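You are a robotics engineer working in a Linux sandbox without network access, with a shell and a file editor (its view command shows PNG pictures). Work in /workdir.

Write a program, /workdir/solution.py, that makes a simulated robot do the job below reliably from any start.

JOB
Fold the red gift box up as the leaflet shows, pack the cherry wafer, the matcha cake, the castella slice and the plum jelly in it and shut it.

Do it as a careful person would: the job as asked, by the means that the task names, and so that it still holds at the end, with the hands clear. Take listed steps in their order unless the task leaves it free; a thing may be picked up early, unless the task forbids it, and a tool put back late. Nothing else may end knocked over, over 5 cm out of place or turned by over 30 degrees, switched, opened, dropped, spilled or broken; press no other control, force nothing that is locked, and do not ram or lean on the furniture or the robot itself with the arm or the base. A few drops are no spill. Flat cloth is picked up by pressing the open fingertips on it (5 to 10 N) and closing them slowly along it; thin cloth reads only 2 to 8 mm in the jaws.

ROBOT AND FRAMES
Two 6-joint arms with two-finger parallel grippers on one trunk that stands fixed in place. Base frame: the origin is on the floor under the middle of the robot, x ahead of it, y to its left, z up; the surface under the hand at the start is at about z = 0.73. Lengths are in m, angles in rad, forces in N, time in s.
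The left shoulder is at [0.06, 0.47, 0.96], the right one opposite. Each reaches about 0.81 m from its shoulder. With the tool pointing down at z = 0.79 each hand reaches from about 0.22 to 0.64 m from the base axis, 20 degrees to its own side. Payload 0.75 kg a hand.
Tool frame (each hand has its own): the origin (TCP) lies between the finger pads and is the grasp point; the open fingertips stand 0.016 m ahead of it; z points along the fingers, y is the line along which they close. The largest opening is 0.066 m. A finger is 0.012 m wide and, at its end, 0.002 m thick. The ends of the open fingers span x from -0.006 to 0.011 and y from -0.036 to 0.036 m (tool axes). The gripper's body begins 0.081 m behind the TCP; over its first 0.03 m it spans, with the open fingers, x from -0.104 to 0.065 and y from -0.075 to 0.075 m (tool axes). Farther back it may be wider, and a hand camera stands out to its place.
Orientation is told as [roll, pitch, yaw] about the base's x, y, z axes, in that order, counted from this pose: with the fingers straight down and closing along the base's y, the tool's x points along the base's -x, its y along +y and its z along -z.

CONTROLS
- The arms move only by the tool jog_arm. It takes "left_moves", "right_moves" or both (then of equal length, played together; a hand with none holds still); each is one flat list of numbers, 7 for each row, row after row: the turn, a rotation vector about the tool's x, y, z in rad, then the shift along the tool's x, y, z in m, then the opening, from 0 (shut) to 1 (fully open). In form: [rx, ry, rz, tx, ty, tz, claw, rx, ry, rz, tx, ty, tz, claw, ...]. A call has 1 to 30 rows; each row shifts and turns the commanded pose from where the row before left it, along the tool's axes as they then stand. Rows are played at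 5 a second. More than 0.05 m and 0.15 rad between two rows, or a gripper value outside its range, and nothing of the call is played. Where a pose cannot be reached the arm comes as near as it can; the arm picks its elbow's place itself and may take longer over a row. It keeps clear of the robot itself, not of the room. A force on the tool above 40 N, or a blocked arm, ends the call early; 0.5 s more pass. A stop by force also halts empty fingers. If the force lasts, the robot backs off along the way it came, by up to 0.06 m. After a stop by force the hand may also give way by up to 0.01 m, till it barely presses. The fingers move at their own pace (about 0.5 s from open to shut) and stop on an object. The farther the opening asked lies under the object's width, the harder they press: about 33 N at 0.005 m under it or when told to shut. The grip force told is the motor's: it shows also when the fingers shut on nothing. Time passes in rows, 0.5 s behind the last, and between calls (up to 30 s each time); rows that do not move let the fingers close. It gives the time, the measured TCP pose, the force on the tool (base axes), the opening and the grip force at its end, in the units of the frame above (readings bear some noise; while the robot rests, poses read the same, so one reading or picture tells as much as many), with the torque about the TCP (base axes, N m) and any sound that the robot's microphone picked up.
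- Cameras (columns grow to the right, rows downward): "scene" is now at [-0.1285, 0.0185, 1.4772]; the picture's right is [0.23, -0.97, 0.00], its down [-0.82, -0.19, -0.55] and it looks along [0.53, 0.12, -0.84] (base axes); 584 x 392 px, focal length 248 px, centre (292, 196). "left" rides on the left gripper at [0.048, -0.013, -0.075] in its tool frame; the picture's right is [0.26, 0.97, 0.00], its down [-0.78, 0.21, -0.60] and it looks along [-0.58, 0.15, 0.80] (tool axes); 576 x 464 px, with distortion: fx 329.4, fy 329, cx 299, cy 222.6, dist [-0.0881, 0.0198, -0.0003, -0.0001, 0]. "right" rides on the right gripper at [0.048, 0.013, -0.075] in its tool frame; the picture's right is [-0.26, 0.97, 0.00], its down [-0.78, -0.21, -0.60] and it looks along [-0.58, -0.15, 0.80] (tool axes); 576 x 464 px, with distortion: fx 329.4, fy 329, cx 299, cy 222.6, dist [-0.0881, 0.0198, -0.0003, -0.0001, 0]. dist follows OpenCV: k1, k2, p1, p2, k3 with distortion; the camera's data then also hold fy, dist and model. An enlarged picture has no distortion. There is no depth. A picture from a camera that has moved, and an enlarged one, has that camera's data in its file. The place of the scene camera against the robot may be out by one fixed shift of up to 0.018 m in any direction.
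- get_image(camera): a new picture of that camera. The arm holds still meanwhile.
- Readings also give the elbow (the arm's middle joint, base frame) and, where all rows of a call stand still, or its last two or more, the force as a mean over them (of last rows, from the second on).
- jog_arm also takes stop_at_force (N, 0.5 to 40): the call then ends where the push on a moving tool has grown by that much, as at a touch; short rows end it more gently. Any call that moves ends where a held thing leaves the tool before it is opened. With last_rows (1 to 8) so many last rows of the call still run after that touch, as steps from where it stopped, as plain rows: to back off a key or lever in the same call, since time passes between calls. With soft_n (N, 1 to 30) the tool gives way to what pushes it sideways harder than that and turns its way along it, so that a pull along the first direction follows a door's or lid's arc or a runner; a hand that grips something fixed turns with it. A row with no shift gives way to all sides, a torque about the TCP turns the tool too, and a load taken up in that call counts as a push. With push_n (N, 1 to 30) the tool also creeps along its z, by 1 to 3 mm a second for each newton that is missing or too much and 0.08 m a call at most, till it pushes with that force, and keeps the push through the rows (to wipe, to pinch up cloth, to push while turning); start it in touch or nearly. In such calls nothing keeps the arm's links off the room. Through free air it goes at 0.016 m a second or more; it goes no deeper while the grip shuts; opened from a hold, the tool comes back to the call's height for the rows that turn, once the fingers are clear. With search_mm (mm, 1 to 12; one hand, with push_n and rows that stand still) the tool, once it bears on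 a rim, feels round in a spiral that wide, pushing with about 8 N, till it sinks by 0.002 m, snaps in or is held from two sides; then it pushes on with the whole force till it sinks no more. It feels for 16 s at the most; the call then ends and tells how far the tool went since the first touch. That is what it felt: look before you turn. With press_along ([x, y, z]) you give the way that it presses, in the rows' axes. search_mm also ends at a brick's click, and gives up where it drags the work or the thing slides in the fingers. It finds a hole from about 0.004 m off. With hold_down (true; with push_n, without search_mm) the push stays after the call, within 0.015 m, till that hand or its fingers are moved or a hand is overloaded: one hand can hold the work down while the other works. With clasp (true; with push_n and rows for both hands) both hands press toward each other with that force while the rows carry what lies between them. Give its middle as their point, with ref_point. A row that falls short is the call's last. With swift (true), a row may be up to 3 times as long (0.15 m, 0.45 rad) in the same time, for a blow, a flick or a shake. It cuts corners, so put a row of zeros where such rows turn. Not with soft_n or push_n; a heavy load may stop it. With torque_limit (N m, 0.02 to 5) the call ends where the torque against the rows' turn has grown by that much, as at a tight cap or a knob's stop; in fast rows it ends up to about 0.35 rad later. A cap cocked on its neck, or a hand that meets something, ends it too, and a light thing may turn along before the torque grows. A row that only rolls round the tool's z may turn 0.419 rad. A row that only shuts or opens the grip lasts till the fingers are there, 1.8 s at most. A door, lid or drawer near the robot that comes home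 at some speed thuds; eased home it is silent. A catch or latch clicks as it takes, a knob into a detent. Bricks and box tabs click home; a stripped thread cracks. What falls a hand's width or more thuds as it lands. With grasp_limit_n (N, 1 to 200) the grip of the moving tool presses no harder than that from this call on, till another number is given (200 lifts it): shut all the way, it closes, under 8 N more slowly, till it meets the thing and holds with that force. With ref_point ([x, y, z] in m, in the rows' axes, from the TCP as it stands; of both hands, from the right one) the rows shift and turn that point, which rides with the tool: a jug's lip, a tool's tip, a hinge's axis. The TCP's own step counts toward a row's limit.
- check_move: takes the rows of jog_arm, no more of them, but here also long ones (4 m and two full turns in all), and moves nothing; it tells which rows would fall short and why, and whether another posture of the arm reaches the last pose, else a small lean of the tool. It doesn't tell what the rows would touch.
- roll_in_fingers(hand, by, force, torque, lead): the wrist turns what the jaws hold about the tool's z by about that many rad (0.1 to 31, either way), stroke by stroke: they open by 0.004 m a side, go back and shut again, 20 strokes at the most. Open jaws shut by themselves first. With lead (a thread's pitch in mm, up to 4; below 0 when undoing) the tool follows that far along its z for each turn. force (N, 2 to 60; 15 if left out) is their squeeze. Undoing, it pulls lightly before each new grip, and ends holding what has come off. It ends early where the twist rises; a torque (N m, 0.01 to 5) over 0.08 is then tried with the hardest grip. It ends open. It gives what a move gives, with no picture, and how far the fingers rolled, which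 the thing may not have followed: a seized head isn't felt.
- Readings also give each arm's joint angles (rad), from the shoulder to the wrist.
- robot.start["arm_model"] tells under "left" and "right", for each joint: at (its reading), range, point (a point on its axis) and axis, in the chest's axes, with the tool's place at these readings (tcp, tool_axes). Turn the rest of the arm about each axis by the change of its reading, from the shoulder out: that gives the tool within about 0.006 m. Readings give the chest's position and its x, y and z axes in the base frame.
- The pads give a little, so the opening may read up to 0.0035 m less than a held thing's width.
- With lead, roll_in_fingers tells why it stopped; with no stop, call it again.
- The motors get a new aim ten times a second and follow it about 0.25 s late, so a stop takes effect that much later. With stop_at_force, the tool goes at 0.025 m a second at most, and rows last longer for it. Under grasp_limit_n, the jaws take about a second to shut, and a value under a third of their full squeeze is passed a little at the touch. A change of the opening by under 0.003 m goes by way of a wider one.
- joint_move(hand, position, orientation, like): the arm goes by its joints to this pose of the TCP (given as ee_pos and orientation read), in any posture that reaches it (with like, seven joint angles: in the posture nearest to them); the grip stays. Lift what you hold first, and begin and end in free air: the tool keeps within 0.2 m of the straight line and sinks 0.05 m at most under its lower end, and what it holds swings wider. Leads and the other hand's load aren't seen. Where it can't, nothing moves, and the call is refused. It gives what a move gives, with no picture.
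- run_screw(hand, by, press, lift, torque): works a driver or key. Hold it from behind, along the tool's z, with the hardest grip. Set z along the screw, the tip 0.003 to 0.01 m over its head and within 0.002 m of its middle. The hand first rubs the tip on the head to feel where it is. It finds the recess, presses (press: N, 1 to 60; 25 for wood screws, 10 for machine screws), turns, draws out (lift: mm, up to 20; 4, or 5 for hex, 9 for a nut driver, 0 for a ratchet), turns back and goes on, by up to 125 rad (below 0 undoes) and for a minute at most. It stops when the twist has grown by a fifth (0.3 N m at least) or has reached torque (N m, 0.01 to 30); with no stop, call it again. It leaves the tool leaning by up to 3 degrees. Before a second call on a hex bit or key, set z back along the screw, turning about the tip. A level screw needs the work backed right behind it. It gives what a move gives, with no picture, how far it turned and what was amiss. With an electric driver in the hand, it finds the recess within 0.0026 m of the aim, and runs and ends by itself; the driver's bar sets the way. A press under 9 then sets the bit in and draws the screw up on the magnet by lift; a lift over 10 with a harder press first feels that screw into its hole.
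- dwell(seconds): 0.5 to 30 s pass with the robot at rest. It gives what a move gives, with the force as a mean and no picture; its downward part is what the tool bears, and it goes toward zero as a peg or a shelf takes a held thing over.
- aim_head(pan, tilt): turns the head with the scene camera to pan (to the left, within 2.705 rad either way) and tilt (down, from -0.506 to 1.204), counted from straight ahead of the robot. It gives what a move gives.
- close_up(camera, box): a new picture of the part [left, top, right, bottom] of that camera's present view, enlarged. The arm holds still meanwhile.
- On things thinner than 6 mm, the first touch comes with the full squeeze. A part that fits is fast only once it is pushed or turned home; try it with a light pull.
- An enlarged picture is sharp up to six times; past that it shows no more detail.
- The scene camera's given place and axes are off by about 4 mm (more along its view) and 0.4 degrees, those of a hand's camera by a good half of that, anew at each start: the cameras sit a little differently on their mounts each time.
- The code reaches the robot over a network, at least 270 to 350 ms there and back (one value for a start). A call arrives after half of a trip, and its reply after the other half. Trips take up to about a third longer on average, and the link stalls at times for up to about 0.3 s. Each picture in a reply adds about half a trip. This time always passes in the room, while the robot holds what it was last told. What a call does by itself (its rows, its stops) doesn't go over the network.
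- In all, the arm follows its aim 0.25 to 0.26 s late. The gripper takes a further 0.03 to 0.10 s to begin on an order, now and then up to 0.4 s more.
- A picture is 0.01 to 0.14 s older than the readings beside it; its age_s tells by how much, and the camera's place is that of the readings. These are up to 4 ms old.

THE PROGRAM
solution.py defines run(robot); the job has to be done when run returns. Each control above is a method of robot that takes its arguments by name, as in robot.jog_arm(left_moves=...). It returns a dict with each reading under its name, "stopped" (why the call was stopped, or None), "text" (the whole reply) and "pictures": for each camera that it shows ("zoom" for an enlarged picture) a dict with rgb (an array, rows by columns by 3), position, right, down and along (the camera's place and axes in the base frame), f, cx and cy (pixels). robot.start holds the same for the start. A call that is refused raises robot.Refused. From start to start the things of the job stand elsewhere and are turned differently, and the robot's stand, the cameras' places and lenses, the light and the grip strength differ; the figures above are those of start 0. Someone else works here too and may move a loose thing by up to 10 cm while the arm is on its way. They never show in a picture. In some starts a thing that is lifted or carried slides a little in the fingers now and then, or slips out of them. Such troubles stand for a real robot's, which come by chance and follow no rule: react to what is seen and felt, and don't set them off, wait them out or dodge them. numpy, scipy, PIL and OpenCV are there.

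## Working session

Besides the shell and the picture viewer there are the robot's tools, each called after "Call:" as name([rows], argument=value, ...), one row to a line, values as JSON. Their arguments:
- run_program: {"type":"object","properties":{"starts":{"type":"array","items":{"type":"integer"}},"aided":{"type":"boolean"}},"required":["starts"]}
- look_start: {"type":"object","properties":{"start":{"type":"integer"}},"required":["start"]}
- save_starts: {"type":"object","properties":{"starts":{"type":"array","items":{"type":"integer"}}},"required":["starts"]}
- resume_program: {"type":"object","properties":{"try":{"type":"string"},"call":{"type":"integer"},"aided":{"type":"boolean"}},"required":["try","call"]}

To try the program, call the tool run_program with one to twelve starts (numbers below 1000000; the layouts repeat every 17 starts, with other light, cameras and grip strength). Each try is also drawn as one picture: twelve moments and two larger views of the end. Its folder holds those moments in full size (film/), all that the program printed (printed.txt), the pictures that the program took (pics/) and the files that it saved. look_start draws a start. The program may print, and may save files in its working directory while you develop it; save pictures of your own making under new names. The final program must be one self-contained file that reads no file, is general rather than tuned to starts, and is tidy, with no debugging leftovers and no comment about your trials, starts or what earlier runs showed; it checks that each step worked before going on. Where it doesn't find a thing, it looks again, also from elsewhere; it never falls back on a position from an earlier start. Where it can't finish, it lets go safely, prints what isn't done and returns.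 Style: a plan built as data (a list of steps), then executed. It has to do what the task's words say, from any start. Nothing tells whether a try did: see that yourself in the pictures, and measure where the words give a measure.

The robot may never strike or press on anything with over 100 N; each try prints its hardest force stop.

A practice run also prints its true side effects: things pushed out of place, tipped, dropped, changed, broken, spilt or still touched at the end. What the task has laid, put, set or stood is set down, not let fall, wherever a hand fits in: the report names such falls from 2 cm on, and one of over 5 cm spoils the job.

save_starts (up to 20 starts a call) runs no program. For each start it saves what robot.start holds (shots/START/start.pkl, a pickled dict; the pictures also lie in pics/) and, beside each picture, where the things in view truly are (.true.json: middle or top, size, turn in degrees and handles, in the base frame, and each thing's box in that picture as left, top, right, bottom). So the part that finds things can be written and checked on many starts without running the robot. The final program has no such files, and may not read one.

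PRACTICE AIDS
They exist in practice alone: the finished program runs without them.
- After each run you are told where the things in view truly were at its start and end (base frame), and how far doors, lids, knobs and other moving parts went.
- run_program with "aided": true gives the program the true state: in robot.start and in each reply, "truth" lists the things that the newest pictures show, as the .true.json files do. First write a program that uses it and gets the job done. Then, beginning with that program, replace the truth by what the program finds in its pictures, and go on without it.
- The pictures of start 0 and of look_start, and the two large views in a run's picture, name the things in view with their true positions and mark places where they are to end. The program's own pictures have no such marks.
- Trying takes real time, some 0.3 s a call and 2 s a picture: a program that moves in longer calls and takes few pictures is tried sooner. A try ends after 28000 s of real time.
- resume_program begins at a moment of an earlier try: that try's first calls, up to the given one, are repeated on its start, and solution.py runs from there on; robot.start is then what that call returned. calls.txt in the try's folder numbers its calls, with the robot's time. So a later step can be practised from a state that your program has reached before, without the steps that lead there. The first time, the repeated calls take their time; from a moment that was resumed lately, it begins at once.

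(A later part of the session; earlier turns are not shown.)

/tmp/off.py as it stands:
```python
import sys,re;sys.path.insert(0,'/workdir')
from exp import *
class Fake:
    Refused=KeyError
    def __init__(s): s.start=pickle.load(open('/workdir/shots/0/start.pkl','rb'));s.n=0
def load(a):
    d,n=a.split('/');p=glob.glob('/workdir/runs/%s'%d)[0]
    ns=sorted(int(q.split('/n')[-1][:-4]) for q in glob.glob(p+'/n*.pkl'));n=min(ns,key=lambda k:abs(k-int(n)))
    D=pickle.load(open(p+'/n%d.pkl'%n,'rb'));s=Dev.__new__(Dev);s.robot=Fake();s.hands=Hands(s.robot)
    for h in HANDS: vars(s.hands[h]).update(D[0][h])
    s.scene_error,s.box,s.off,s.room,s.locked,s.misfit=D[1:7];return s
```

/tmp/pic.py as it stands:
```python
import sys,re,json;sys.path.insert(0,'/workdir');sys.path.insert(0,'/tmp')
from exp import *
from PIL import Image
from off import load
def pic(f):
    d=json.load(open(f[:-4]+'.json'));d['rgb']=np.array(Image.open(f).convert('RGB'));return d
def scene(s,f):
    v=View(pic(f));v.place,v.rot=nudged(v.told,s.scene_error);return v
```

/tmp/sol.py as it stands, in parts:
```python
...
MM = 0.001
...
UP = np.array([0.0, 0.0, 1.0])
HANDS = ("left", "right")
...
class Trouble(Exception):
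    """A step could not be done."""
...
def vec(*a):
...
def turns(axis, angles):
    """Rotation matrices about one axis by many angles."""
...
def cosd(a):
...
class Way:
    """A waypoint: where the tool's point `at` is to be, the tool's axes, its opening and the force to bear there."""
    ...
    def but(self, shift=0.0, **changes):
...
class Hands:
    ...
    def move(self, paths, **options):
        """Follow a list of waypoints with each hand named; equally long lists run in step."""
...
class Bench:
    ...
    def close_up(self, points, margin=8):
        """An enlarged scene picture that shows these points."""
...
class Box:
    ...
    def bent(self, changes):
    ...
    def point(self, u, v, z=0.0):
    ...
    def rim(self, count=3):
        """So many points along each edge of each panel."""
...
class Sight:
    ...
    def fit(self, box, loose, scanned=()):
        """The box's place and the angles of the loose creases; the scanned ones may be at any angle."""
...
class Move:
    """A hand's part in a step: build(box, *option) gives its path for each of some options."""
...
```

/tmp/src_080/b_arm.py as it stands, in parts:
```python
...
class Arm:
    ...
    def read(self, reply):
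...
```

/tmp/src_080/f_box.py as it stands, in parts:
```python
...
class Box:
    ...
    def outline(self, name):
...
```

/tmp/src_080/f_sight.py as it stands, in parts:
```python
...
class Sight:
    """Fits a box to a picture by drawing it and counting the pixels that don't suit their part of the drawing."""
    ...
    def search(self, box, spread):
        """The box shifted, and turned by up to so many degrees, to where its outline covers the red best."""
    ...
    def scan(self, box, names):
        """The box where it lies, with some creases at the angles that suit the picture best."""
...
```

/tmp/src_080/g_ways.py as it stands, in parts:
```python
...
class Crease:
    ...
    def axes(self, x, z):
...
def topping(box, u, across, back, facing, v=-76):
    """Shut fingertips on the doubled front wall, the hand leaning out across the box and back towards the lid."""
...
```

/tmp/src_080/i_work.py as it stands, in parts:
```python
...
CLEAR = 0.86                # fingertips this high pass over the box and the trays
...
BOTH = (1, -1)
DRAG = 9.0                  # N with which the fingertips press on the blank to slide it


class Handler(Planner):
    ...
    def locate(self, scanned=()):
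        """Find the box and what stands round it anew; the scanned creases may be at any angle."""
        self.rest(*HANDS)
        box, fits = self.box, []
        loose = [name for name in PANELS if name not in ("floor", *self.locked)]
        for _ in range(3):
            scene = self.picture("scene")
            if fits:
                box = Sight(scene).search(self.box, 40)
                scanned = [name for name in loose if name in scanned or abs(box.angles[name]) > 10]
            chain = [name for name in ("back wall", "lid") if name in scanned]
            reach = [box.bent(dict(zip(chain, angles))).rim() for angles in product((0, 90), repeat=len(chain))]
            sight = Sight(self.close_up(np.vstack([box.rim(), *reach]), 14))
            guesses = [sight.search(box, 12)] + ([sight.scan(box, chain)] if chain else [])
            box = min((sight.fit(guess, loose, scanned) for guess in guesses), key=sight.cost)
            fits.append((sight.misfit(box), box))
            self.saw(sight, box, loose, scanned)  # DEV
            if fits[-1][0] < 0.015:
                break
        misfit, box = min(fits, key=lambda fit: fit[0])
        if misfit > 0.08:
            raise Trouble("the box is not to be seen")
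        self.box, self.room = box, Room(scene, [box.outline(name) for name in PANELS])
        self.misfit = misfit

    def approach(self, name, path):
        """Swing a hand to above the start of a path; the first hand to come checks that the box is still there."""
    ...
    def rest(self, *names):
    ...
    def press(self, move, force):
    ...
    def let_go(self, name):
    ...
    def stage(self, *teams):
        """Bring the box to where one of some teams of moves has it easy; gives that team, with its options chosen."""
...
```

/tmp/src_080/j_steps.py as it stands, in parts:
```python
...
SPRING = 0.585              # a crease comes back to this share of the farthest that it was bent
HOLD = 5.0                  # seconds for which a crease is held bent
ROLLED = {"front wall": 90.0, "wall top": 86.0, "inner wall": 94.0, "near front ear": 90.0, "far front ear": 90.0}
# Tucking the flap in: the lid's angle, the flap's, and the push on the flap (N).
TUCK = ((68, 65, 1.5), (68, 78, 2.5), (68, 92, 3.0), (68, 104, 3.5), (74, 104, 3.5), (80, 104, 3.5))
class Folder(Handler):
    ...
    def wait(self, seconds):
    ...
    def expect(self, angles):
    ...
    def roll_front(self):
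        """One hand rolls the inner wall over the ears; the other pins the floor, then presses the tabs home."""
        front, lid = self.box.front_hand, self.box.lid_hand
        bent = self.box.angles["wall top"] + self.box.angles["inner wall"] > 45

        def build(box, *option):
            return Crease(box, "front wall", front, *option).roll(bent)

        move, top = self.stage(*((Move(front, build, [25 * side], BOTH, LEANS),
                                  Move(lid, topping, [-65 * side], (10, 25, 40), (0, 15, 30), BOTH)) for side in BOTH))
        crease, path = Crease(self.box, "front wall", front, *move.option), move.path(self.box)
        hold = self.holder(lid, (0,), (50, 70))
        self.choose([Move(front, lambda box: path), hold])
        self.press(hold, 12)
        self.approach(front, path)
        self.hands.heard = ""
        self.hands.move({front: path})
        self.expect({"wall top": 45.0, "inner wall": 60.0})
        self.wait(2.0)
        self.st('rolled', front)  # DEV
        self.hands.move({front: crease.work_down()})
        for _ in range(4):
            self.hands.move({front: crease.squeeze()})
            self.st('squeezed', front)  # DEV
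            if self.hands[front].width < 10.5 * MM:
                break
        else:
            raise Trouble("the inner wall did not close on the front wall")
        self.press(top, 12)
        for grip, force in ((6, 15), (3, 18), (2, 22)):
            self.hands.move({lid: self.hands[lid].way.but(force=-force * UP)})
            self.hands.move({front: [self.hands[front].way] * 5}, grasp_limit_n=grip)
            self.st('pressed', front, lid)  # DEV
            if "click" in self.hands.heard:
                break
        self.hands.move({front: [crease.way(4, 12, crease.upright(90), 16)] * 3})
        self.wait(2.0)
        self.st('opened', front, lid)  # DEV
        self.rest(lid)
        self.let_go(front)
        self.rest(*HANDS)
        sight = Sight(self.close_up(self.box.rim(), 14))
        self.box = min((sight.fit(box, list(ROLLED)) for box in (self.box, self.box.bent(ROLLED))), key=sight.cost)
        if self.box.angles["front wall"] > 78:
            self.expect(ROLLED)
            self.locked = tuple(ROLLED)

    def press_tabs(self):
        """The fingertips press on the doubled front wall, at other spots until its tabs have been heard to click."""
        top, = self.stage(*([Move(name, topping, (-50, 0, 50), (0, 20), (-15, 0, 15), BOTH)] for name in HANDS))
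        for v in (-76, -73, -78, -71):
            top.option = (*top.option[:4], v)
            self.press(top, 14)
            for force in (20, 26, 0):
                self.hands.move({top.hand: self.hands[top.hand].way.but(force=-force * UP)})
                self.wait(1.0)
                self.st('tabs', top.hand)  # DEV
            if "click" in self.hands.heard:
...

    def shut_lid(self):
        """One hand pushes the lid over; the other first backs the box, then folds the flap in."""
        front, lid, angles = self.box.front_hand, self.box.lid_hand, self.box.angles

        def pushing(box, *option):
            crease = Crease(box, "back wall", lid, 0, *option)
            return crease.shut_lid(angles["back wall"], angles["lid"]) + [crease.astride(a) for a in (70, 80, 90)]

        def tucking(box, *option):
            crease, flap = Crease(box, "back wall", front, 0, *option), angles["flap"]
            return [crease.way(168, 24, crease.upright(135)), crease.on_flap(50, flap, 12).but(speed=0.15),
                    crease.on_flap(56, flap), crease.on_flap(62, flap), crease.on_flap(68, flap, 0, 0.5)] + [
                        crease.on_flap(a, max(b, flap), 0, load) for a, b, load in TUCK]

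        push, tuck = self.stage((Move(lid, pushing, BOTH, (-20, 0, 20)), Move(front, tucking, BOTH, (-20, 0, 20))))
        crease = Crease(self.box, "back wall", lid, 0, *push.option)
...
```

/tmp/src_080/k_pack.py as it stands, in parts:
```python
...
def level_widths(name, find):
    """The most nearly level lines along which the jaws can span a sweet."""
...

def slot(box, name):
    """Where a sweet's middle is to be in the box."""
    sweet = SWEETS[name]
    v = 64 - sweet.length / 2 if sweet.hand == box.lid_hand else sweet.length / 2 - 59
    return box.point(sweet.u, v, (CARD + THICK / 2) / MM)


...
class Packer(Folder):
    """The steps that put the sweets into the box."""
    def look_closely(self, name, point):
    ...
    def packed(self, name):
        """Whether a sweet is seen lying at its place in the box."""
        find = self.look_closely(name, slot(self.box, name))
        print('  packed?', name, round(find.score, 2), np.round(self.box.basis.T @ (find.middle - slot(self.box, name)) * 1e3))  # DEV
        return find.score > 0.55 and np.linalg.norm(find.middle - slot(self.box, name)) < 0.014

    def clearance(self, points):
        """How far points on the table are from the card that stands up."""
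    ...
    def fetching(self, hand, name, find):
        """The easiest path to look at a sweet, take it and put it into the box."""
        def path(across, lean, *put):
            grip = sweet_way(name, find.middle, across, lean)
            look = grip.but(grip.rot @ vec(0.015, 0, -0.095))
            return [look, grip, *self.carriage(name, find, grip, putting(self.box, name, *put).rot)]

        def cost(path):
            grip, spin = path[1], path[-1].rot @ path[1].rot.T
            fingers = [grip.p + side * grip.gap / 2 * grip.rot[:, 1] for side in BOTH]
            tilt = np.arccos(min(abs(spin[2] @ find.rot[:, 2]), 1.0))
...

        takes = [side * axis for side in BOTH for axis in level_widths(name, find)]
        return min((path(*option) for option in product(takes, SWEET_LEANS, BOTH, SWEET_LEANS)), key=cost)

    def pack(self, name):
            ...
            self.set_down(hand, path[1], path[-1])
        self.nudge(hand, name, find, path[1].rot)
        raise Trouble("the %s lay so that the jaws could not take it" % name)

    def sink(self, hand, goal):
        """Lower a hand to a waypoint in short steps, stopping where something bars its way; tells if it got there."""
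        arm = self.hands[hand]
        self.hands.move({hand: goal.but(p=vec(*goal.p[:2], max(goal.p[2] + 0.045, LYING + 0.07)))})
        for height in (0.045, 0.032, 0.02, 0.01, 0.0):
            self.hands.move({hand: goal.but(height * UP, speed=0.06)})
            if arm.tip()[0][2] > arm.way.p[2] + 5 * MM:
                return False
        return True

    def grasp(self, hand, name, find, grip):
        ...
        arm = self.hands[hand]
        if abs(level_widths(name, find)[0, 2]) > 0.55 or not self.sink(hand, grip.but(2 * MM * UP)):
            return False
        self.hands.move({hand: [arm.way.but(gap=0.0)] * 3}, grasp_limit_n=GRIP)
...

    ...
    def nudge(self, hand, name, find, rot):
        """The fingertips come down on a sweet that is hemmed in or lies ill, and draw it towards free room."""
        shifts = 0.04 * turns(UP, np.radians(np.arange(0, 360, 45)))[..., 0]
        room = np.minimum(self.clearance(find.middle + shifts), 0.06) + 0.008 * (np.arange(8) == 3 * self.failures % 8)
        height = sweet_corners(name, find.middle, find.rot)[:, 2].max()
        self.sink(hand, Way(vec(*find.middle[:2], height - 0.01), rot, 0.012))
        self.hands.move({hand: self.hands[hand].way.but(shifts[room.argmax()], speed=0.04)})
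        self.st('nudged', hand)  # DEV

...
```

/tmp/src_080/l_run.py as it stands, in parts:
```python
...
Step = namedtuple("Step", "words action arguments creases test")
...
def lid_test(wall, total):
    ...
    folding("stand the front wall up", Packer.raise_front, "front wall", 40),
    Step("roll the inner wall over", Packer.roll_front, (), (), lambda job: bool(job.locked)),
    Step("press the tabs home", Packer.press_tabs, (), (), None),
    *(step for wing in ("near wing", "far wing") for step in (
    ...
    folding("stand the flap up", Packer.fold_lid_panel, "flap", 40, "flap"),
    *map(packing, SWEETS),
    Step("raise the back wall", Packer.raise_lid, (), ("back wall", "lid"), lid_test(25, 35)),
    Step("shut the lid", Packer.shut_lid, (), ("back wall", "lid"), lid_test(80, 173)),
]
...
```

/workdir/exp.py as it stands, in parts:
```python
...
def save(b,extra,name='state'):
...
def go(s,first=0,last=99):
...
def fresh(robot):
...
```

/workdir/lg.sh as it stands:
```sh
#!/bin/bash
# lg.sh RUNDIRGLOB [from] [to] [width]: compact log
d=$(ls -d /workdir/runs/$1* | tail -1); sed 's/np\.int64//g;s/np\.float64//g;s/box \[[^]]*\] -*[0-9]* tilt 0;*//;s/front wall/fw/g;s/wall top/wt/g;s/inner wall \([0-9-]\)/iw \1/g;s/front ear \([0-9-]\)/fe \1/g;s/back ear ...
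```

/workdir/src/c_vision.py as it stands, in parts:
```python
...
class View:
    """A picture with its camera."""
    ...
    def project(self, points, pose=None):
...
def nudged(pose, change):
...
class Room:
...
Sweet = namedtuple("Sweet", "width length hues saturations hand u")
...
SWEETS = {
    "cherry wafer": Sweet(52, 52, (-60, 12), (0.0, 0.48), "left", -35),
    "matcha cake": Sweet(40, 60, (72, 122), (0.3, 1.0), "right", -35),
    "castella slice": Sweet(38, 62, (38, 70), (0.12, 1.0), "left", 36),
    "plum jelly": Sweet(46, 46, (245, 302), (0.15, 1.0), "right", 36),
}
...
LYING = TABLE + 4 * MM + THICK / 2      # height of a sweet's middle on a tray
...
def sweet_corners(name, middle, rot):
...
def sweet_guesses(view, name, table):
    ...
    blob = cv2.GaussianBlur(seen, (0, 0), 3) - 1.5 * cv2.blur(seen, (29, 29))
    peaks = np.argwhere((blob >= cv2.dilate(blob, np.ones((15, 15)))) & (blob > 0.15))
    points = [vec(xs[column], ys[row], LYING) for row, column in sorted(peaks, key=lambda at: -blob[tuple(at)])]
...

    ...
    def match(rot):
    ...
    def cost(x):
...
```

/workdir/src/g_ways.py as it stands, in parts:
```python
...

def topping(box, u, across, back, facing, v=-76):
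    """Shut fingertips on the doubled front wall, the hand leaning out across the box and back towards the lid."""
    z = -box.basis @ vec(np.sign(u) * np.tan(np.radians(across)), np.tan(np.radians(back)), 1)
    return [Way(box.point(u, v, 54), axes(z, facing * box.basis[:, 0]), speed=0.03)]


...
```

```bash
cd /workdir && for r in 33 23 27 32 34 35 37 39 41 43 45 46; do echo "-- $r"; ./lg.sh 080_start$r 1 999 300 | sed -n '/== roll/,/== stand the near wing/p' | grep -E "^(rolled|squeezed|pressed|opened|tabs|FAULT| staged)" | python3 -c "
import sys,re
for l in sys.stdin:
    if l.startswith('tabs') and 'heard' not in l: continue
    if l.startswith(' staged'): print(l.strip()[:90]);continue
    l=re.sub(r'[LR](side|be|fe|wing) [-0-9.]+;? ?','',l.strip());l=re.sub(r'\d+ #\d+ ','',l);l=l.replace('lag ','');print(l[:120])"; done
```

```text
-- 33
staged 0.1 [('r', 25, 1, -30), ('l', -65, 10, 30, -1)]
rolled r [ 1.1 -1.8 7.1] w24.5 wt 51.6; iw 89.4; fw 90.6; 
squeezed r [ 2.1 -2.7 -1.4] w8.1 fw 90.5; iw 119.8; wt 59.7; 
pressed r [ 1.8 -2.4 -1.7] w8.6 l [-3.3 2.6 -1.6] w0.2 fw 90.5; iw 116.5; wt 63.2; 
pressed r [-0.4 -0.7 -2. ] w9.0 l [ -4.8 18. -24.5] w0.2 fw 90.1; iw 111.8; wt 68.2; 
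pressed r [-2.3 0.9 -1.6] w9.0 l [ -4.6 22.1 -28.2] w0.2 fw 90.1; iw 112.2; wt 67.7; 
opened r [-4. 1.3 1.9] w16.7 l [ -8. 26.2 -34.2] w0.2 box [0.355, -0.061, 0.737] -16 tilt 3; fw 89.5; iw 110.4; wt 59.7;
staged 0.0 [('r', -50, 0, 0, -1)]
-- 23
staged 0.0 [('r', 25, 1, -30), ('l', -65, 10, 30, -1)]
rolled r [ 1.5 -0.8 8.6] w25.2 wt 97.8; iw 34; fw 90.5; 
squeezed r [ 3.1 -0.7 4.9] w8.4 fw 89.8; iw 105.1; wt 75.3; 
pressed r [3. 0. 3.3] w9.1 l [-2. 1.7 -2. ] w0.0 fw 90.5; iw 92.5; wt 88.1; heard: click, click
opened r [ 1.7 -0.9 1.9] w16.1 l [-2.3 2.2 -2.8] w0.0 fw 90.6; iw 85.3; wt 93.8; 
staged 0.0 [('r', -50, 0, 0, -1)]
-- 27
staged 0.1 [('r', 25, 1, 0), ('l', -65, 40, 30, -1)]
rolled r [ 5.2 2. 14.1] w26.1 wt 76.7; iw 37.2; fw 90.6; 
squeezed r [6.1 0. 7.7] w8.1 iw 103; fw 89.7; wt 77.4; 
pressed r [6.1 0. 6.6] w9.4 l [-2.2 1.7 -0.7] w0.1 iw 94; fw 89.5; wt 86.5; heard: click, click
opened r [4.5 2. 5. ] w15.8 l [-2.2 1.9 -1.5] w0.1 iw 88.3; fw 89.4; wt 90.9; 
staged 0.0 [('r', -50, 0, -15, 1)]
-- 32
staged 0.0 [('r', 25, 1, -30), ('l', -65, 25, 15, -1)]
FAULT stopped in row 28 (right hand): the held thing left the tool; the commanded pose is now the measured one
rolled r [1.5 0.2 7.5] w24.6 wt 95.1; iw 41.7; fw 88.4; 
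squeezed r [ 3.6 4.8 12.5] w11.2 iw 103.6; fw 89.9; wt 70.3; 
squeezed r [3.1 3.1 6.4] w8.5 iw 104.8; fw 89.8; wt 75.5; 
pressed r [3. 4.2 5.8] w8.9 l [-1.9 4.3 -1.1] w0.3 iw 98.8; fw 90; wt 81.7; heard: click, click
opened r [2.7 4.5 8.4] w15.8 l [-2. 4.7 -1.2] w0.3 iw 96.4; fw 90.3; wt 82.7; 
staged 0.0 [('r', -50, 0, 0, -1)]
-- 34
staged 0.1 [('r', 25, 1, 0), ('l', -65, 40, 30, -1)]
rolled r [ 2.9 0.4 11.8] w25.5 wt 94.3; iw 22.1; fw 90.5; 
squeezed r [ 5.2 0.6 12. ] w10.5 iw 106.3; wt 68.9; fw 90.5; 
squeezed r [ 1.9 -0.5 4.2] w8.4 iw 108.2; fw 89.9; wt 72; 
pressed r [2.3 0.6 3.8] w9.0 l [-0.5 0.1 0.3] w0.0 iw 98.4; fw 89.8; wt 82.1; heard: click, click
opened r [1.3 2.8 5.1] w16.0 l [-0.6 0.5 -1.1] w0.0 iw 85.7; fw 90; wt 93.4; 
staged 0.0 [('r', -50, 0, -15, 1)]
-- 35
staged 0.1 [('r', 25, 1, 0), ('l', -65, 40, 30, -1)]
rolled r [ 4.6 1.3 12.1] w25.5 wt 70; iw 51.4; fw 90.6; 
squeezed r [5. 0.2 9. ] w8.5 iw 102.7; fw 89.7; wt 77.6; 
pressed r [5.1 0.6 8.7] w8.5 l [-1.9 3.7 -2.1] w0.0 iw 100.2; fw 89.6; wt 80.2; heard: click, click
opened r [3. 1.8 5.8] w16.2 l [-2.2 3.9 -3. ] w0.0 iw 89.8; fw 89.4; wt 89.3; 
staged 0.0 [('r', -50, 0, -15, 1)]
-- 37
staged 0.1 [('r', 25, 1, -30), ('l', -65, 10, 30, -1)]
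FAULT stopped in row 28 (right hand): the held thing left the tool; the commanded pose is now the measured one
rolled r [ 2. -1.5 8.2] w24.5 wt 96.2; iw 39.6; fw 88; 
squeezed r [ 5.8 4.1 15.5] w17.3 wt 93.2; iw 67.3; fw 88.7; 
squeezed r [ 5. 0.4 10.3] w9.3 iw 108.4; fw 89.8; wt 69.8; 
pressed r [5.1 1.6 8.8] w9.0 l [ 0.1 5. -1.8] w0.2 iw 99.3; fw 90.1; wt 81.1; heard: click, click
opened r [ 4.8 3.3 10. ] w16.2 l [ 0. 5.3 -1.9] w0.2 iw 97.4; fw 90.4; wt 81.6; 
staged 0.0 [('r', -50, 0, 0, -1)]
-- 39
staged 0.0 [('r', 25, 1, -30), ('l', -65, 25, 0, 1)]
rolled r [-2.1 1.7 9.4] w27.9 wt 98.1; iw 25.6; fw 90.5; back wall 2.4; 
FAULT stopped in row 6 (right hand): the held thing left the tool; the commanded pose is now the measured one
squeezed r [ 2.9 7. 16.4] w17.9 wt 96.4; iw 62.7; fw 88.7; back wall 2.5; 
squeezed r [ 2.3 5.3 12.5] w15.7 iw 85.4; fw 88.7; wt 81.2; back wall 2.4; 
squeezed r [ 3.3 3.6 10.4] w10.2 iw 106.1; fw 89.6; wt 70.1; back wall 2.4; 
pressed r [2.2 5.8 9.4] w9.2 l [-3.7 -0.3 -0.6] w0.0 iw 99.8; fw 89.8; wt 80.6; back wall 2.5 heard: click, click
opened r [2.3 5.8 9.6] w16.6 l [-4.1 -0.1 -0.8] w0.0 iw 97.2; fw 90; wt 81.9; back wall 2.5
staged 0.0 [('l', -50, 20, 15, 1)]
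-- 41
staged 0.0 [('l', 25, 1, -30), ('r', -65, 25, 15, 1)]
rolled l [-0.7 1.2 5.3] w23.9 wt 96.7; iw 48.7; fw 88.3; back wall 1.9; 
squeezed l [-1.1 1.9 2.7] w8.7 fw 89.7; iw 101.8; wt 78.6; back wall 1.9; 
pressed l [-1.2 2. 1.7] w8.8 r [-4. 2. -2.8] w0.1 fw 90.1; iw 95.4; wt 85.2; back wall 1.9 heard: click, click
opened l [-0.6 0.7 0.2] w16.2 r [-4.2 2.7 -3.9] w0.1 fw 90.5; iw 86.9; wt 92.2; back wall 1.9
staged 0.0 [('l', -50, 0, 0, 1)]
-- 43
staged 0.1 [('l', 25, 1, -30), ('r', -65, 10, 30, 1)]
FAULT stopped in row 28 (left hand): the held thing left the tool; the commanded pose is now the measured one
FAULT stopped in row 2 (left hand): the held thing left the tool; the commanded pose is now the measured one
rolled l [ 1. 2.1 10.1] w24.4 wt 94.8; iw 39.6; fw 88.9; 
squeezed l [ 1.7 5.4 13.1] w8.3 iw 102.7; fw 89.7; wt 77.6; 
pressed l [ 1.6 6.1 12.3] w9.0 r [ 0.9 5.5 -1.9] w0.0 iw 95.3; fw 90.1; wt 85.2; heard: click, click
opened l [2.4 6.4 9. ] w16.4 r [ 0.8 5.9 -2.2] w0.0 fw 90.5; iw 91.8; wt 87.3; 
staged 0.0 [('l', -50, 0, 0, 1)]
-- 45
staged 0.0 [('l', 25, 1, -30), ('r', -65, 25, 15, 1)]
rolled l [3.3 2.2 6.7] w24.7 wt 97.8; iw 39.5; fw 90.5; 
squeezed l [4.5 2.3 4.3] w8.0 fw 89.7; iw 103; wt 77.4; 
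pressed l [4.3 3. 2.8] w9.2 r [-1.2 2.5 -2.8] w0.0 fw 90.5; iw 90.8; wt 89.7; heard: click, click
opened l [1.5 3. 1.4] w16.3 r [-1.5 2.8 -3.3] w0.0 fw 90.5; iw 85.5; wt 93.6; 
staged 0.0 [('l', -50, 0, 0, 1)]
-- 46
staged 0.0 [('r', 25, 1, -30), ('l', -65, 10, 30, -1)]
rolled r [-0.2 1.6 9.9] w26.4 wt 95.7; iw 28.8; fw 90.6; back wall 1.6; 
squeezed r [2.1 0.7 7.3] w8.4 iw 103.4; fw 90.1; wt 77; back wall 1.6; 
pressed r [2.1 2.4 5.5] w9.0 l [-1.9 4.2 -2.3] w0.0 fw 90.5; iw 87.3; wt 93.3; back wall 1.6 heard: click, click
opened r [-0.3 2.7 2.4] w16.3 l [-2. 4.1 -2.3] w0.0 iw 86.7; fw 90.5; wt 93.8; back wall 1.6
staged 0.0 [('l', -50, 20, 15, 1)]
```

```bash
cd /workdir && cat > /tmp/locerr.py <<'E'
import sys,glob,re,numpy as np
for p in sorted(glob.glob('/workdir/runs/%s_*'%sys.argv[1])):
    step=''
    try: L=open(p+'/log.txt').read().splitlines()
    except: continue
    for k,l in enumerate(L):
        if l.startswith('=='): step=re.sub(r' \d+ #.*','',l[3:])
        m=re.match(r'LOC \[.*?\] mis ([\d.]+) err \[(.*?)\](.*)',l)
        if m:
            e=np.array(m.group(2).split(),float)
            if (np.hypot(*e[:2])>float(sys.argv[2]) or float(m.group(1))>0.012) and not ('33' in p and k>100): print(p[-2:],k+1,step,m.group(1),e,m.group(3)[:70])
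E
python3 /tmp/locerr.py 080 3; for r in 35; do ./lg.sh 080_start$r 212 222 200; done
```

```text
32 211 shut the lid 0.005 [ 6.4 -9.4 -1.3]  iw 89+5 *bw 56-15 *lid 6-3
32 229 shut the lid 0.002 [3.5 0.7 0.1]  iw 89+5 *bw 88+2 *lid 95+1 ns 90-6 fs 90+5
33 66 crease the far side 0.003 [-3.8  0.6 -0.2]  ns 80+2 *fs 94-3 *ffe -37-4 *fbe -37-0
35 39 stand the far side up 0.002 [-3.   0.2 -0. ]  nbe -1+4 *fs 58-5
41 215 raise the back wall 0.004 [ 1.2 -9.  -0.6]  wt 92-6 iw 87+7 *bw 54-20 *lid 1+6 fw 96-6
43 182 raise the back wall 0.003 [ 1.8 -7.7 -0.9]  iw 89+5 *bw 53-15 *lid 4+1 nbe 90-2 fbe 90-5
43 196 shut the lid 0.002 [4.5 1.6 0.1]  iw 89+5 *bw 88+2 *lid 95+0 ns 90-6 fs 90+5 fbe 89-5
 packed? plum jelly 0.68 [ 6. -1. 0.]
== raise the back wall 1595 #582 plum j [0.387, -0.091, 0.742] -172 tilt 0; wt 89.3; iw 89.9 
 staged 0.0 [('r', 'far side', -30, -1, -15), ('l', 0, 1, 0)]
held 1625 #591 r lag [ 1.6 -5.7 0.2] w1.6 l lag [ 1.8 1.5 -0.1] w63.8 plum j [0.389, -0.097, 0.742] -172 tilt 0; lid 52.5; wt 89.3; iw 89.9; Rbe 87.4; back wall 62.3 
LOC [345. -63. 5.] mis 0.005 err [-1. 0.1 -0.3] *bw 27-3 *lid 25+3 flap 52+12 fbe 87-6
Could not yet raise the back wall: the pictures don't show it done.
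== raise the back wall 1640 #598 plum j [0.389, -0.097, 0.742] -172 tilt 0; lid flap 52; wt 89.3; lid 25; iw 89.9; Rwing 95.8 
 staged 0.1 [('r', 'far side', -30, -1, -30), ('l', -30, 1, 0)]
held 1672 #607 r lag [ 0.3 -4.2 -0.5] w1.8 l lag [1.5 0.3 0.8] w63.6 plum j [0.39, -0.101, 0.742] -172 tilt 0; lid flap 52; lid 52.1; Rwing 95.8; wt 89.2; iw 89.9; Rbe 88.4; back wall 73.5 
LOC [347. -68. 5.] mis 0.003 err [ 0.1 0.4 -0.1] *bw 32-0 *lid 32+0 flap 52-0 fbe 88-7
== shut the lid 1687 #614 plum j [0.39, -0.101, 0.742] -172 tilt 0; wt 89.2; iw 89.9; Lwing 98; Lside 89.2 
```

```bash
cd /workdir && for a in "32 211" "41 215" "43 182"; do set -- $a; ./lg.sh 080_start$1 $(($2-2)) $(($2+2)) 120; done; cat > /tmp/a6.py <<'E'
from pic import *
ims=[]
for r in (32,41,43):
  for f in sorted(glob.glob('/workdir/runs/080_start%d/v*.pkl'%r),key=lambda f:int(f.split('/v')[-1][:-4]))[-4:]:
    p,se,prior,true,scanned,loose=pickle.load(open(f,'rb'))
    if not 45<true.angles['back wall']<70: continue
    v=View(p);v.place,v.rot=nudged(v.told,se);S=Sight(v)
    g=[S.search(prior,12),S.scan(prior,['back wall','lid']),prior,true]
    fits=[S.fit(x,loose,scanned) for x in g]
    print(f[14:],'prior',np.round((prior.place-true.place)*(1e3,1e3,57.3),1),prior.angles['back wall'])
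    for a,b in zip(g,fits): print('   start',np.round((a.place-true.place)*(1e3,1e3,57.3),1),a.angles['back wall'],a.angles['lid'],'->',round(S.cost(b)),np.round((b.place-true.place)*(1e3,1e3,57.3),1),round(b.angles['back wall']),round(b.angles['lid']))
    im=v.rgb.copy();b=min(fits[:2],key=S.cost)
    for n in PANELS: cv2.polylines(im,[v.project(b.outline(n)).astype(np.int32)],True,(0,255,255),1)
    ims.append(im)
Image.fromarray(np.hstack(ims[:3])).save('/workdir/pics/s.png')
E
cd /tmp; python3 a6.py
```

```text
 place 3.1 -> 2.3 [ 0.4 -0.04 5. ]
 slide ('near side', 40, -1, 15, 'left') 0.0
LOC [ 462. -163. 38.] mis 0.005 err [ 6.4 -9.4 -1.3] iw 89+5 *bw 56-15 *lid 6-3
Could not yet shut the lid: the box has been moved.
== shut the lid 1724 #613 plum j [0.502, -0.168, 0.742] -55 tilt 0; Lside 89.2; wt 90.4; iw 88.8; Lbe 89.9; Lwing 90.6; 
 staged 0.6 [('l', 'far side', -30, -1, -15), ('r', 0, 1, 0)]
held 1702 #621 l lag [-1.4 -8.8 -4.9] w1.9 r lag [2.1 1. 1.7] w65.5 plum j [0.383, 0.042, 0.742] 164 tilt 0; lid 12.5; L
LOC [361. -90. 15.] mis 0.004 err [ 1.2 -9. -0.6] wt 92-6 iw 87+7 *bw 54-20 *lid 1+6 fw 96-6
== shut the lid 1717 #628 plum j [0.384, 0.042, 0.742] 164 tilt 0; wt 92; iw 87.1; Lwing 96.1; Rwing 94.2 
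 place 7.8 -> 3.5 [ 0.36 -0.08 0. ]
 staged 0.0 [('l', 'far side', -30, -1, -30), ('r', -30, 1, 0)]
held 1517 #538 l lag [ 4.2 -6.9 -2.3] w2.0 r lag [3.3 1.1 0.5] w64.9 plum j [0.417, 0.019, 0.742] -10 tilt 0; lid 13.1; 
LOC [391. -59. 8.] mis 0.003 err [ 1.8 -7.7 -0.9] iw 89+5 *bw 53-15 *lid 4+1 nbe 90-2 fbe 90-5
== shut the lid 1532 #545 plum j [0.417, 0.019, 0.742] -10 tilt 0; wt 90.6; iw 88.6; Rside 89.2 
 place 2.2 -> 2.1 [ 0.4 -0.06 5. ]
080_start32/v613.pkl prior [-57.  109.5 -19.5] 33.4197060464565
   start [  6.8 -16.   -7.5] 33.4197060464565 11.94825082512899 -> 39319 [ 6.4 -9.4 -1.3] 40 3
   start [-57.  109.5 -19.5] 90 75 -> 49597 [-47.1  65.8  -5.8] 98 104
   start [-57.  109.5 -19.5] 33.4197060464565 11.94825082512899 -> 39285 [ 6.8 -9.4 -1. ] 38 6
   start [0. 0. 0.] 55.7 6.5 -> 39269 [ 6.4 -9.3 -1.3] 39 6
080_start41/v628.pkl prior [ 0.2 -0.7 -1.2] 53.0
   start [-13.1  36.4  -1.2] 53.0 4.0 -> 40102 [ 0.1 -6.1 -0.5] 42 0
   start [ 0.2 -0.7 -1.2] 30 15 -> 39770 [ 1.2 -9.  -0.6] 34 8
   start [ 0.2 -0.7 -1.2] 53.0 4.0 -> 39751 [ 2.  -9.3 -0.9] 36 6
   start [0. 0. 0.] 54.3 1.4 -> 39688 [ 1.2 -8.  -0.6] 40 1
080_start43/v545.pkl prior [-4.1 -0.9 -1.8] 53.0
   start [-7.6 33.5  2.2] 53.0 4.0 -> 32915 [ 1.2 -7.3 -0.5] 39 5
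   start [-4.1 -0.9 -1.8] 45 0 -> 32781 [ 1.8 -7.7 -0.9] 38 5
   start [-4.1 -0.9 -1.8] 53.0 4.0 -> 32881 [ 1.5 -8.5 -0.7] 37 6
   start [0. 0. 0.] 52.8 3.5 -> 32919 [ 1.9 -7.  -0.8] 37 7
```

View /workdir/pics/s.png

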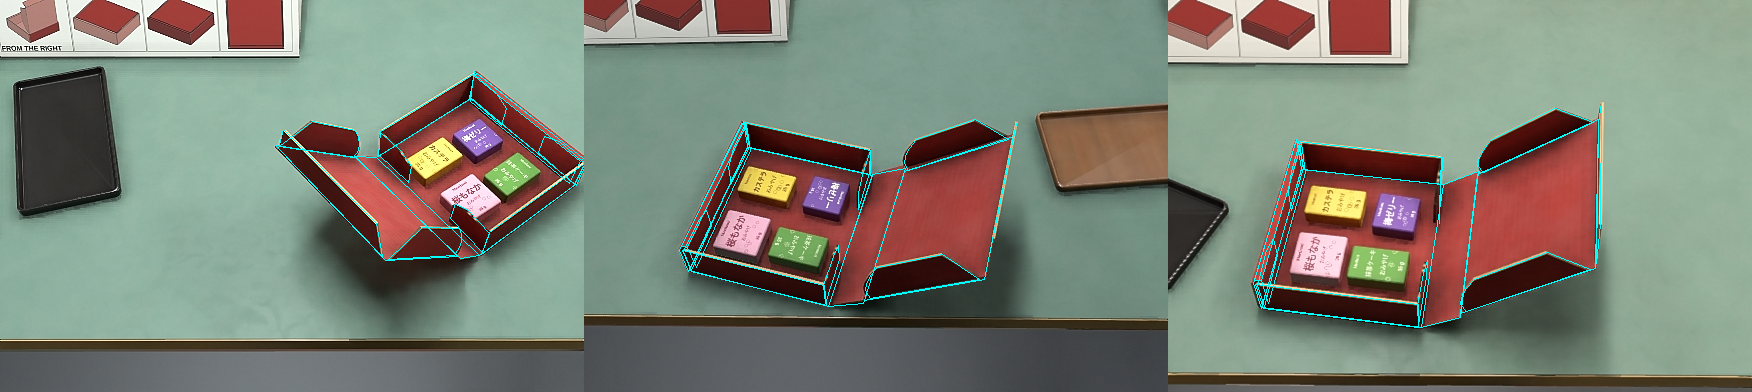

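```bash
cd /workdir/src && cat > /tmp/e2.py <<'E'
import sys;sys.path.insert(0,'/tmp');from sub import sub
# vision
sub('c_vision.py','(blob > 0.15))','(blob > 0.08))')
sub('c_vision.py','Sweet(40, 60, (72, 122), (0.3, 1.0)','Sweet(40, 60, (72, 122), (0.27, 1.0)')
# roll
sub('j_steps.py','''ROLLED = {"front wall": 90.0, "wall top": 86.0, "inner wall": 94.0, "near front ear": 90.0, "far front ear": 90.0}
''','')
sub('i_work.py','''DRAG = 9.0                  # N with which the fingertips press on the blank to slide it
''','''DRAG = 9.0                  # N with which the fingertips press on the blank to slide it
ROLLED = {"front wall": 90.0, "wall top": 89.0, "inner wall": 91.0, "near front ear": 90.0, "far front ear": 90.0}
''')
sub('i_work.py','''            guesses = [sight.search(box, 12)] + ([sight.scan(box, chain)] if chain else [])
''','''            guesses = [sight.search(box, 12)] + ([sight.scan(box, chain)] if chain else [])
            if "front wall" in scanned and box.angles["wall top"] > 20:
                guesses.append(sight.search(box.bent(ROLLED), 12))
''')
sub('g_ways.py','''def topping(box, u, across, back, facing, v=-76):
    """Shut fingertips on the doubled front wall, the hand leaning out across the box and back towards the lid."""
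    z = -box.basis @ vec(np.sign(u) * np.tan(np.radians(across)), np.tan(np.radians(back)), 1)
    return [Way(box.point(u, v, 54), axes(z, facing * box.basis[:, 0]), speed=0.03)]
''','''def topping(box, u, across, back, facing, v):
    """Shut fingertips at the height of the walls, the hand leaning out across the box and back towards the lid."""
    z = -box.basis @ vec(np.sign(u) * np.tan(np.radians(across)), np.tan(np.radians(back)), 1)
    return [Way(box.point(u, v - back / 15, 54), axes(z, facing * box.basis[:, 0]), speed=0.03)]
''')
sub('j_steps.py','''                                  Move(lid, topping, [-65 * side], (10, 25, 40), (0, 15, 30), BOTH)) for side in BOTH))
''','''                                  Move(lid, topping, [-65 * side], (10, 25, 40), (0, 15, 30), BOTH, [RIDGE]))
                                 for side in BOTH))
''')
sub('j_steps.py','''HOLD = 5.0                  # seconds for which a crease is held bent
''','''HOLD = 5.0                  # seconds for which a crease is held bent
RIDGE = -76                 # v of the doubled front wall's inner edge
''')
sub('j_steps.py','''        self.expect({"wall top": 45.0, "inner wall": 60.0})
''','''        self.expect({"front wall": SPRING * 90, "wall top": 45.0, "inner wall": 60.0})
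''')
sub('j_steps.py','''        self.hands.heard = ""
        self.hands.move({front: path})
''','''        self.hands.heard = ""
        self.hands.move({front: path})
''')
sub('j_steps.py','''        for grip, force in ((6, 15), (3, 18), (2, 22)):
            self.hands.move({lid: self.hands[lid].way.but(force=-force * UP)})
''','''        for grip, force in ((6, 15), (3, 18), (2, 20), (2, 22)):
            self.bear_down(top, force)
''')
sub('j_steps.py','''        self.rest(lid)
        self.let_go(front)
        self.rest(*HANDS)
        sight = Sight(self.close_up(self.box.rim(), 14))
        self.box = min((sight.fit(box, list(ROLLED)) for box in (self.box, self.box.bent(ROLLED))), key=sight.cost)
        if self.box.angles["front wall"] > 78:
            self.expect(ROLLED)
            self.locked = tuple(ROLLED)

    def press_tabs(self):
        """The fingertips press on the doubled front wall, at other spots until its tabs have been heard to click."""
        top, = self.stage(*([Move(name, topping, (-50, 0, 50), (0, 20), (-15, 0, 15), BOTH)] for name in HANDS))
        for v in (-76, -73, -78, -71):
            top.option = (*top.option[:4], v)
            self.press(top, 14)
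            for force in (20, 26, 0):
                self.hands.move({top.hand: self.hands[top.hand].way.but(force=-force * UP)})
                self.wait(1.0)
''','''        self.bear_down(top, 0)
        self.rest(lid)
        self.let_go(front)

    def rolled(self):
        """Whether the front wall stands by itself; its tabs are to have clicked, if they can be brought to."""
        return self.box.angles["front wall"] > 78 and ("click" in self.hands.heard or self.failures > 1)

    def bear_down(self, top, force):
        """The fingertips on the front wall press with another force; if they slide off it, they are set on anew."""
        arm = self.hands[top.hand]
        self.hands.move({top.hand: arm.way.but(force=-force * UP)})
        tip = Way(*arm.tip())
        if tip.p[2] < arm.way.p[2] - 0.012:
            print('  slid off', np.round(self.box.basis.T @ (tip.p - arm.way.p) * 1e3))  # DEV
            side = np.sign((tip.p - arm.way.p) @ self.box.basis[:, 1])
            self.hands.move({top.hand: tip.but(0.008 * side * self.box.basis[:, 1], speed=0.04)})
            self.hands.move({top.hand: arm.way.but(p=vec(*arm.way.p[:2], CLEAR - 0.03), speed=0.1)})
            top.option = (*top.option[:4], top.option[4] - 3 * side)
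            if force:
                self.press(top, 12)

    def press_tabs(self):
        """The fingertips press on the doubled front wall, at other spots until its tabs have been heard to click."""
        self.expect(ROLLED)
        self.locked = tuple(ROLLED)
        top, = self.stage(*([Move(name, topping, (-50, 0, 50), (0, 20), (-15, 0, 15), BOTH, [RIDGE])]
                            for name in HANDS))
        for shift in (0, 3, -2, 5):
            top.option = (*top.option[:4], RIDGE + shift)
            self.press(top, 14)
            for force in (20, 26, 0):
                self.bear_down(top, force)
                self.wait(1.0)
''')
sub('l_run.py','''    Step("roll the inner wall over", Packer.roll_front, (), (), lambda job: bool(job.locked)),
''','''    Step("roll the inner wall over", Packer.roll_front, (), ("front wall",), Packer.rolled),
''')
# lid
sub('j_steps.py','''        front, lid, angles = self.box.front_hand, self.box.lid_hand, self.box.angles

        def pushing(box, *option):
''','''        front, lid, angles = self.box.front_hand, self.box.lid_hand, self.box.angles
        if angles["back wall"] + angles["lid"] > 150:
            return self.press_lid()

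        def pushing(box, *option):
''')
sub('j_steps.py','''    def shut_lid(self):
''','''    def press_lid(self):
        """The fingertips press a lid that is all but shut down by its front edge."""
        top, = self.stage(*([Move(name, topping, (-30, 30), (0, 20), (-15, 0, 15), BOTH, [-55])] for name in HANDS))
        way = top.path(self.box)[0]
        self.approach(top.hand, [way.but(0.07 * UP), way])
        self.hands.move({top.hand: [way, way.but(force=-(8 + self.failures) * UP), way]})

    def shut_lid(self):
''')
sub('l_run.py','lid_test(80, 173)','lid_test(80, 178)')
sub('l_run.py','''    *map(packing, SWEETS),
''','''    *map(packing, SWEETS),
    Step("leave all sweets in their places", Packer.check_sweets, (), (), None),
''')
# packing
sub('k_pack.py','''def slot(box, name):
''','''def on_edge(name, find):
    """Whether a sweet stands so that the jaws cannot span it."""
    return abs(level_widths(name, find)[0, 2]) > 0.55


def slot(box, name):
''')
sub('k_pack.py','''        """Whether a sweet is seen lying at its place in the box."""
        find = self.look_closely(name, slot(self.box, name))
''','''        """Whether a sweet is seen lying at its place in the box, clear of where the flap comes down."""
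        find = self.look_closely(name, slot(self.box, name))
        off = self.box.basis.T @ (find.middle - slot(self.box, name))
''')
sub('k_pack.py','''        return find.score > 0.55 and np.linalg.norm(find.middle - slot(self.box, name)) < 0.014
''','''        return find.score > 0.55 and np.linalg.norm(off) < 0.014 and off[1] > -0.0075

    def check_sweets(self):
        """Pack anew a sweet that has been shoved from its place."""
        for name in SWEETS:
            if not self.packed(name):
                self.pack(name)
                raise Trouble("the %s had left its place" % name)
''')
sub('k_pack.py','''        takes = [side * axis for side in BOTH for axis in level_widths(name, find)]
''','''        lines = find.rot.T[2:] if on_edge(name, find) else level_widths(name, find)
        takes = [side * line for side in BOTH for line in lines]
''')
sub('k_pack.py','''        self.nudge(hand, name, find, path[1].rot)
        raise Trouble("the %s lay so that the jaws could not take it" % name)

    def sink(self, hand, goal):
        """Lower a hand to a waypoint in short steps, stopping where something bars its way; tells if it got there."""
        arm = self.hands[hand]
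        self.hands.move({hand: goal.but(p=vec(*goal.p[:2], max(goal.p[2] + 0.045, LYING + 0.07)))})
        for height in (0.045, 0.032, 0.02, 0.01, 0.0):
            self.hands.move({hand: goal.but(height * UP, speed=0.06)})
            if arm.tip()[0][2] > arm.way.p[2] + 5 * MM:
                return False
        return True
''','''        if abs(find.rot[2, 2]) < cosd(15) or self.clearance([find.middle])[0] < 0.045 or self.failures > 2:
            self.nudge(hand, name, find, path[1].rot)
        raise Trouble("the jaws could not take the %s" % name)

    def sink(self, hand, goal):
        """Lower a hand to a waypoint in short steps, making up for how it trails; tells whether nothing barred it."""
        arm = self.hands[hand]
        self.hands.move({hand: [goal.but(p=vec(*goal.p[:2], max(goal.p[2] + 0.065, LYING + 0.07))),
                                goal.but(0.048 * UP, speed=0.06)]})
        trail = np.clip(arm.way.p - arm.tip()[0], -8 * MM, 8 * MM) * (0.7, 0.7, 1)
        for height in (0.034, 0.022, 0.01, 0.0, 0.0):
            self.hands.move({hand: goal.but(height * UP + trail, speed=0.06)})
            short = arm.tip()[0][2] - goal.p[2] - height
            print('    sink', height, np.round(trail * 1e3, 1), np.round((arm.tip()[0] - goal.p - height * UP) * 1e3, 1))  # DEV
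            if short > 8 * MM or not height and short < 2.5 * MM:
                break
            trail -= 0.5 * short * UP
        return short < 4 * MM
''')
sub('k_pack.py','''        if abs(level_widths(name, find)[0, 2]) > 0.55 or not self.sink(hand, grip.but(2 * MM * UP)):
''','''        if on_edge(name, find) or not self.sink(hand, grip.but(MM * UP)):
''')
sub('k_pack.py','''        """The fingertips come down on a sweet that is hemmed in or lies ill, and draw it towards free room."""
        shifts = 0.04 * turns(UP, np.radians(np.arange(0, 360, 45)))[..., 0]
        room = np.minimum(self.clearance(find.middle + shifts), 0.06) + 0.008 * (np.arange(8) == 3 * self.failures % 8)
        height = sweet_corners(name, find.middle, find.rot)[:, 2].max()
        self.sink(hand, Way(vec(*find.middle[:2], height - 0.01), rot, 0.012))
''','''        """The fingertips come down on a sweet and draw it towards free room, or astride one on edge and tip it over."""
        astride = on_edge(name, find) and abs(find.rot[2, 2]) < 0.4 and self.failures % 3 != 0
        shifts = 0.04 * turns(UP, np.radians(np.arange(0, 360, 180 if astride else 45))) @ rot[:, 1]
        room = np.minimum(self.clearance(find.middle + shifts), 0.06)
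        room[3 * self.failures % len(room)] += 0.008
        height = sweet_corners(name, find.middle, find.rot)[:, 2].max()
        self.sink(hand, Way(vec(*find.middle[:2], height - 0.01), rot, 0.034 if astride else 0.012))
''')
E
python3 /tmp/e2.py && cd /workdir && python3 build.py /tmp/sol.py && python3 -c "
import sys;sys.path.insert(0,'/tmp');import sol;print(len(sol.PLAN))"; grep -n "ROLLED" src/*.py; cat /tmp/t2.py | head -40
```

```text
2366 lines; long: []
24
src/i_work.py:8:ROLLED = {"front wall": 90.0, "wall top": 89.0, "inner wall": 91.0, "near front ear": 90.0, "far front ear": 90.0}
src/i_work.py:33:                guesses.append(sight.search(box.bent(ROLLED), 12))
src/j_steps.py:242:        self.expect(ROLLED)
src/j_steps.py:243:        self.locked = tuple(ROLLED)
import sys,time,json;sys.path.insert(0,'/tmp')
from off import *
from PIL import Image
def pic(f):
    d=json.load(open(f[:-4]+'.json'));d['rgb']=np.array(Image.open(f).convert('RGB'));return d
class Stop(Exception): pass
class Dry(Dev):
    def slide(s,p): print('   go',np.round(p*(1,1,57.3),3),'brush %.1f'%s.brushing(s.box.place[None],p)[0]);s.box=s.box.at(p)
    drag=slide
    def locate(s,*a): pass
    def stage(s,*t): super().stage(*t);raise Stop
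AFTER={'loosen':{'near side':21},'stand the near side':{'near side':64},'stand the far side':{'far side':64},
 'crease the near side':{'near side':90,'near front ear':-30,'near back ear':-30},'crease the far side':{'far side':90,'far front ear':-30,'far back ear':-30},
 'near front ear':{'near front ear':86},'far front ear':{'far front ear':86},'near back ear':{'near back ear':90},'far back ear':{'far back ear':90},
 'front wall up':{'front wall':52},'roll':ROLLED,'stand the near wing':{'near wing':62},'crease the near wing':{'near wing':97},'stand the far wing':{'far wing':62},'crease the far wing':{'far wing':97},'flap':{'flap':52},'raise':{'back wall':50,'lid':4}}
for d in sys.argv[1:]:
    s=load(d+'/0');s.__class__=Dry;p='/workdir/runs/'+d
    f=sorted(glob.glob(p+'/pics/*_scene.png'))[3]
    v=View(pic(f));v.place,v.rot=nudged(v.told,s.scene_error);s.room=Room(v,[s.box.outline(n) for n in PANELS])
    print('=====',d,np.round(s.box.place*(1,1,57.3),3));t=time.time()
    for st in PLAN:
        if 'pack' in st.words: continue
        print(st.words)
        try: st.action(s,*st.arguments)
        except Stop: pass
        for k in AFTER:
            if k in st.words: s.box=s.box.bent(AFTER[k])
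    print(time.time()-t)
```

```bash
cd /workdir && cat > solution.py <<'E'
import sys,os;sys.path.insert(0,'/workdir')
from exp import *
DROPS={54:{'castella slice':(82,20,0),'plum jelly':(30,-95,0)},
       62:{'matcha cake':(-100,10,0),'castella slice':(36,-70,0)}}
def run(robot):
    s=fresh(robot);s.drops=DROPS.get(int(os.getcwd().split('start')[-1]))
    go(s)
E
cp solution.py /tmp/stub.py; cd /tmp && sed -i "s/if 'pack' in st.words: continue/if 'pack' in st.words or 'sweets' in st.words: continue/" t2.py && timeout 500 python3 t2.py 080_start23 2>&1 | tail -22
```

```text
  staged 0.0 [('r', -50, 0, -15, 1, -76)]
stand the near wing up
  place 10.1 -> 0.1 [ 0.46 -0.02 -5.  ]
   go [ 0.46 -0.02 -5.  ] brush 0.0
  staged 0.0 [('r', 'near side', 0, -1, -15), ('l', 20, -1, -20)]
crease the near wing
  place 18.9 -> 0.4 [  0.36   -0.12  -25.002]
   go [  0.36   -0.12  -25.002] brush 0.0
  staged 0.1 [('l', 'left', 20, 1, -30), ('r', 0, 145, 22, 60)]
stand the far wing up
  place 89.0 -> 0.4 [ 0.34 -0.04  5.  ]
   go [ 0.34 -0.04  5.  ] brush 0.0
  staged 0.1 [('r', 'far side', 0, -1, -30), ('l', 20, 1, -40)]
crease the far wing
  staged 0.6 [('l', 'left', 20, 1, -30), ('r', -43.5, 145, 22, 60)]
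stand the flap up
  staged 0.3 [('r', 'far side', 0, 1, 30), ('l', 0, 1, 0)]
raise the back wall
  staged 0.0 [('r', 'far side', -30, -1, -30), ('l', 30, 1, 0)]
shut the lid
  staged 0.0 [('l', 1, -20), ('r', 1, -20)]
21.04207181930542
```

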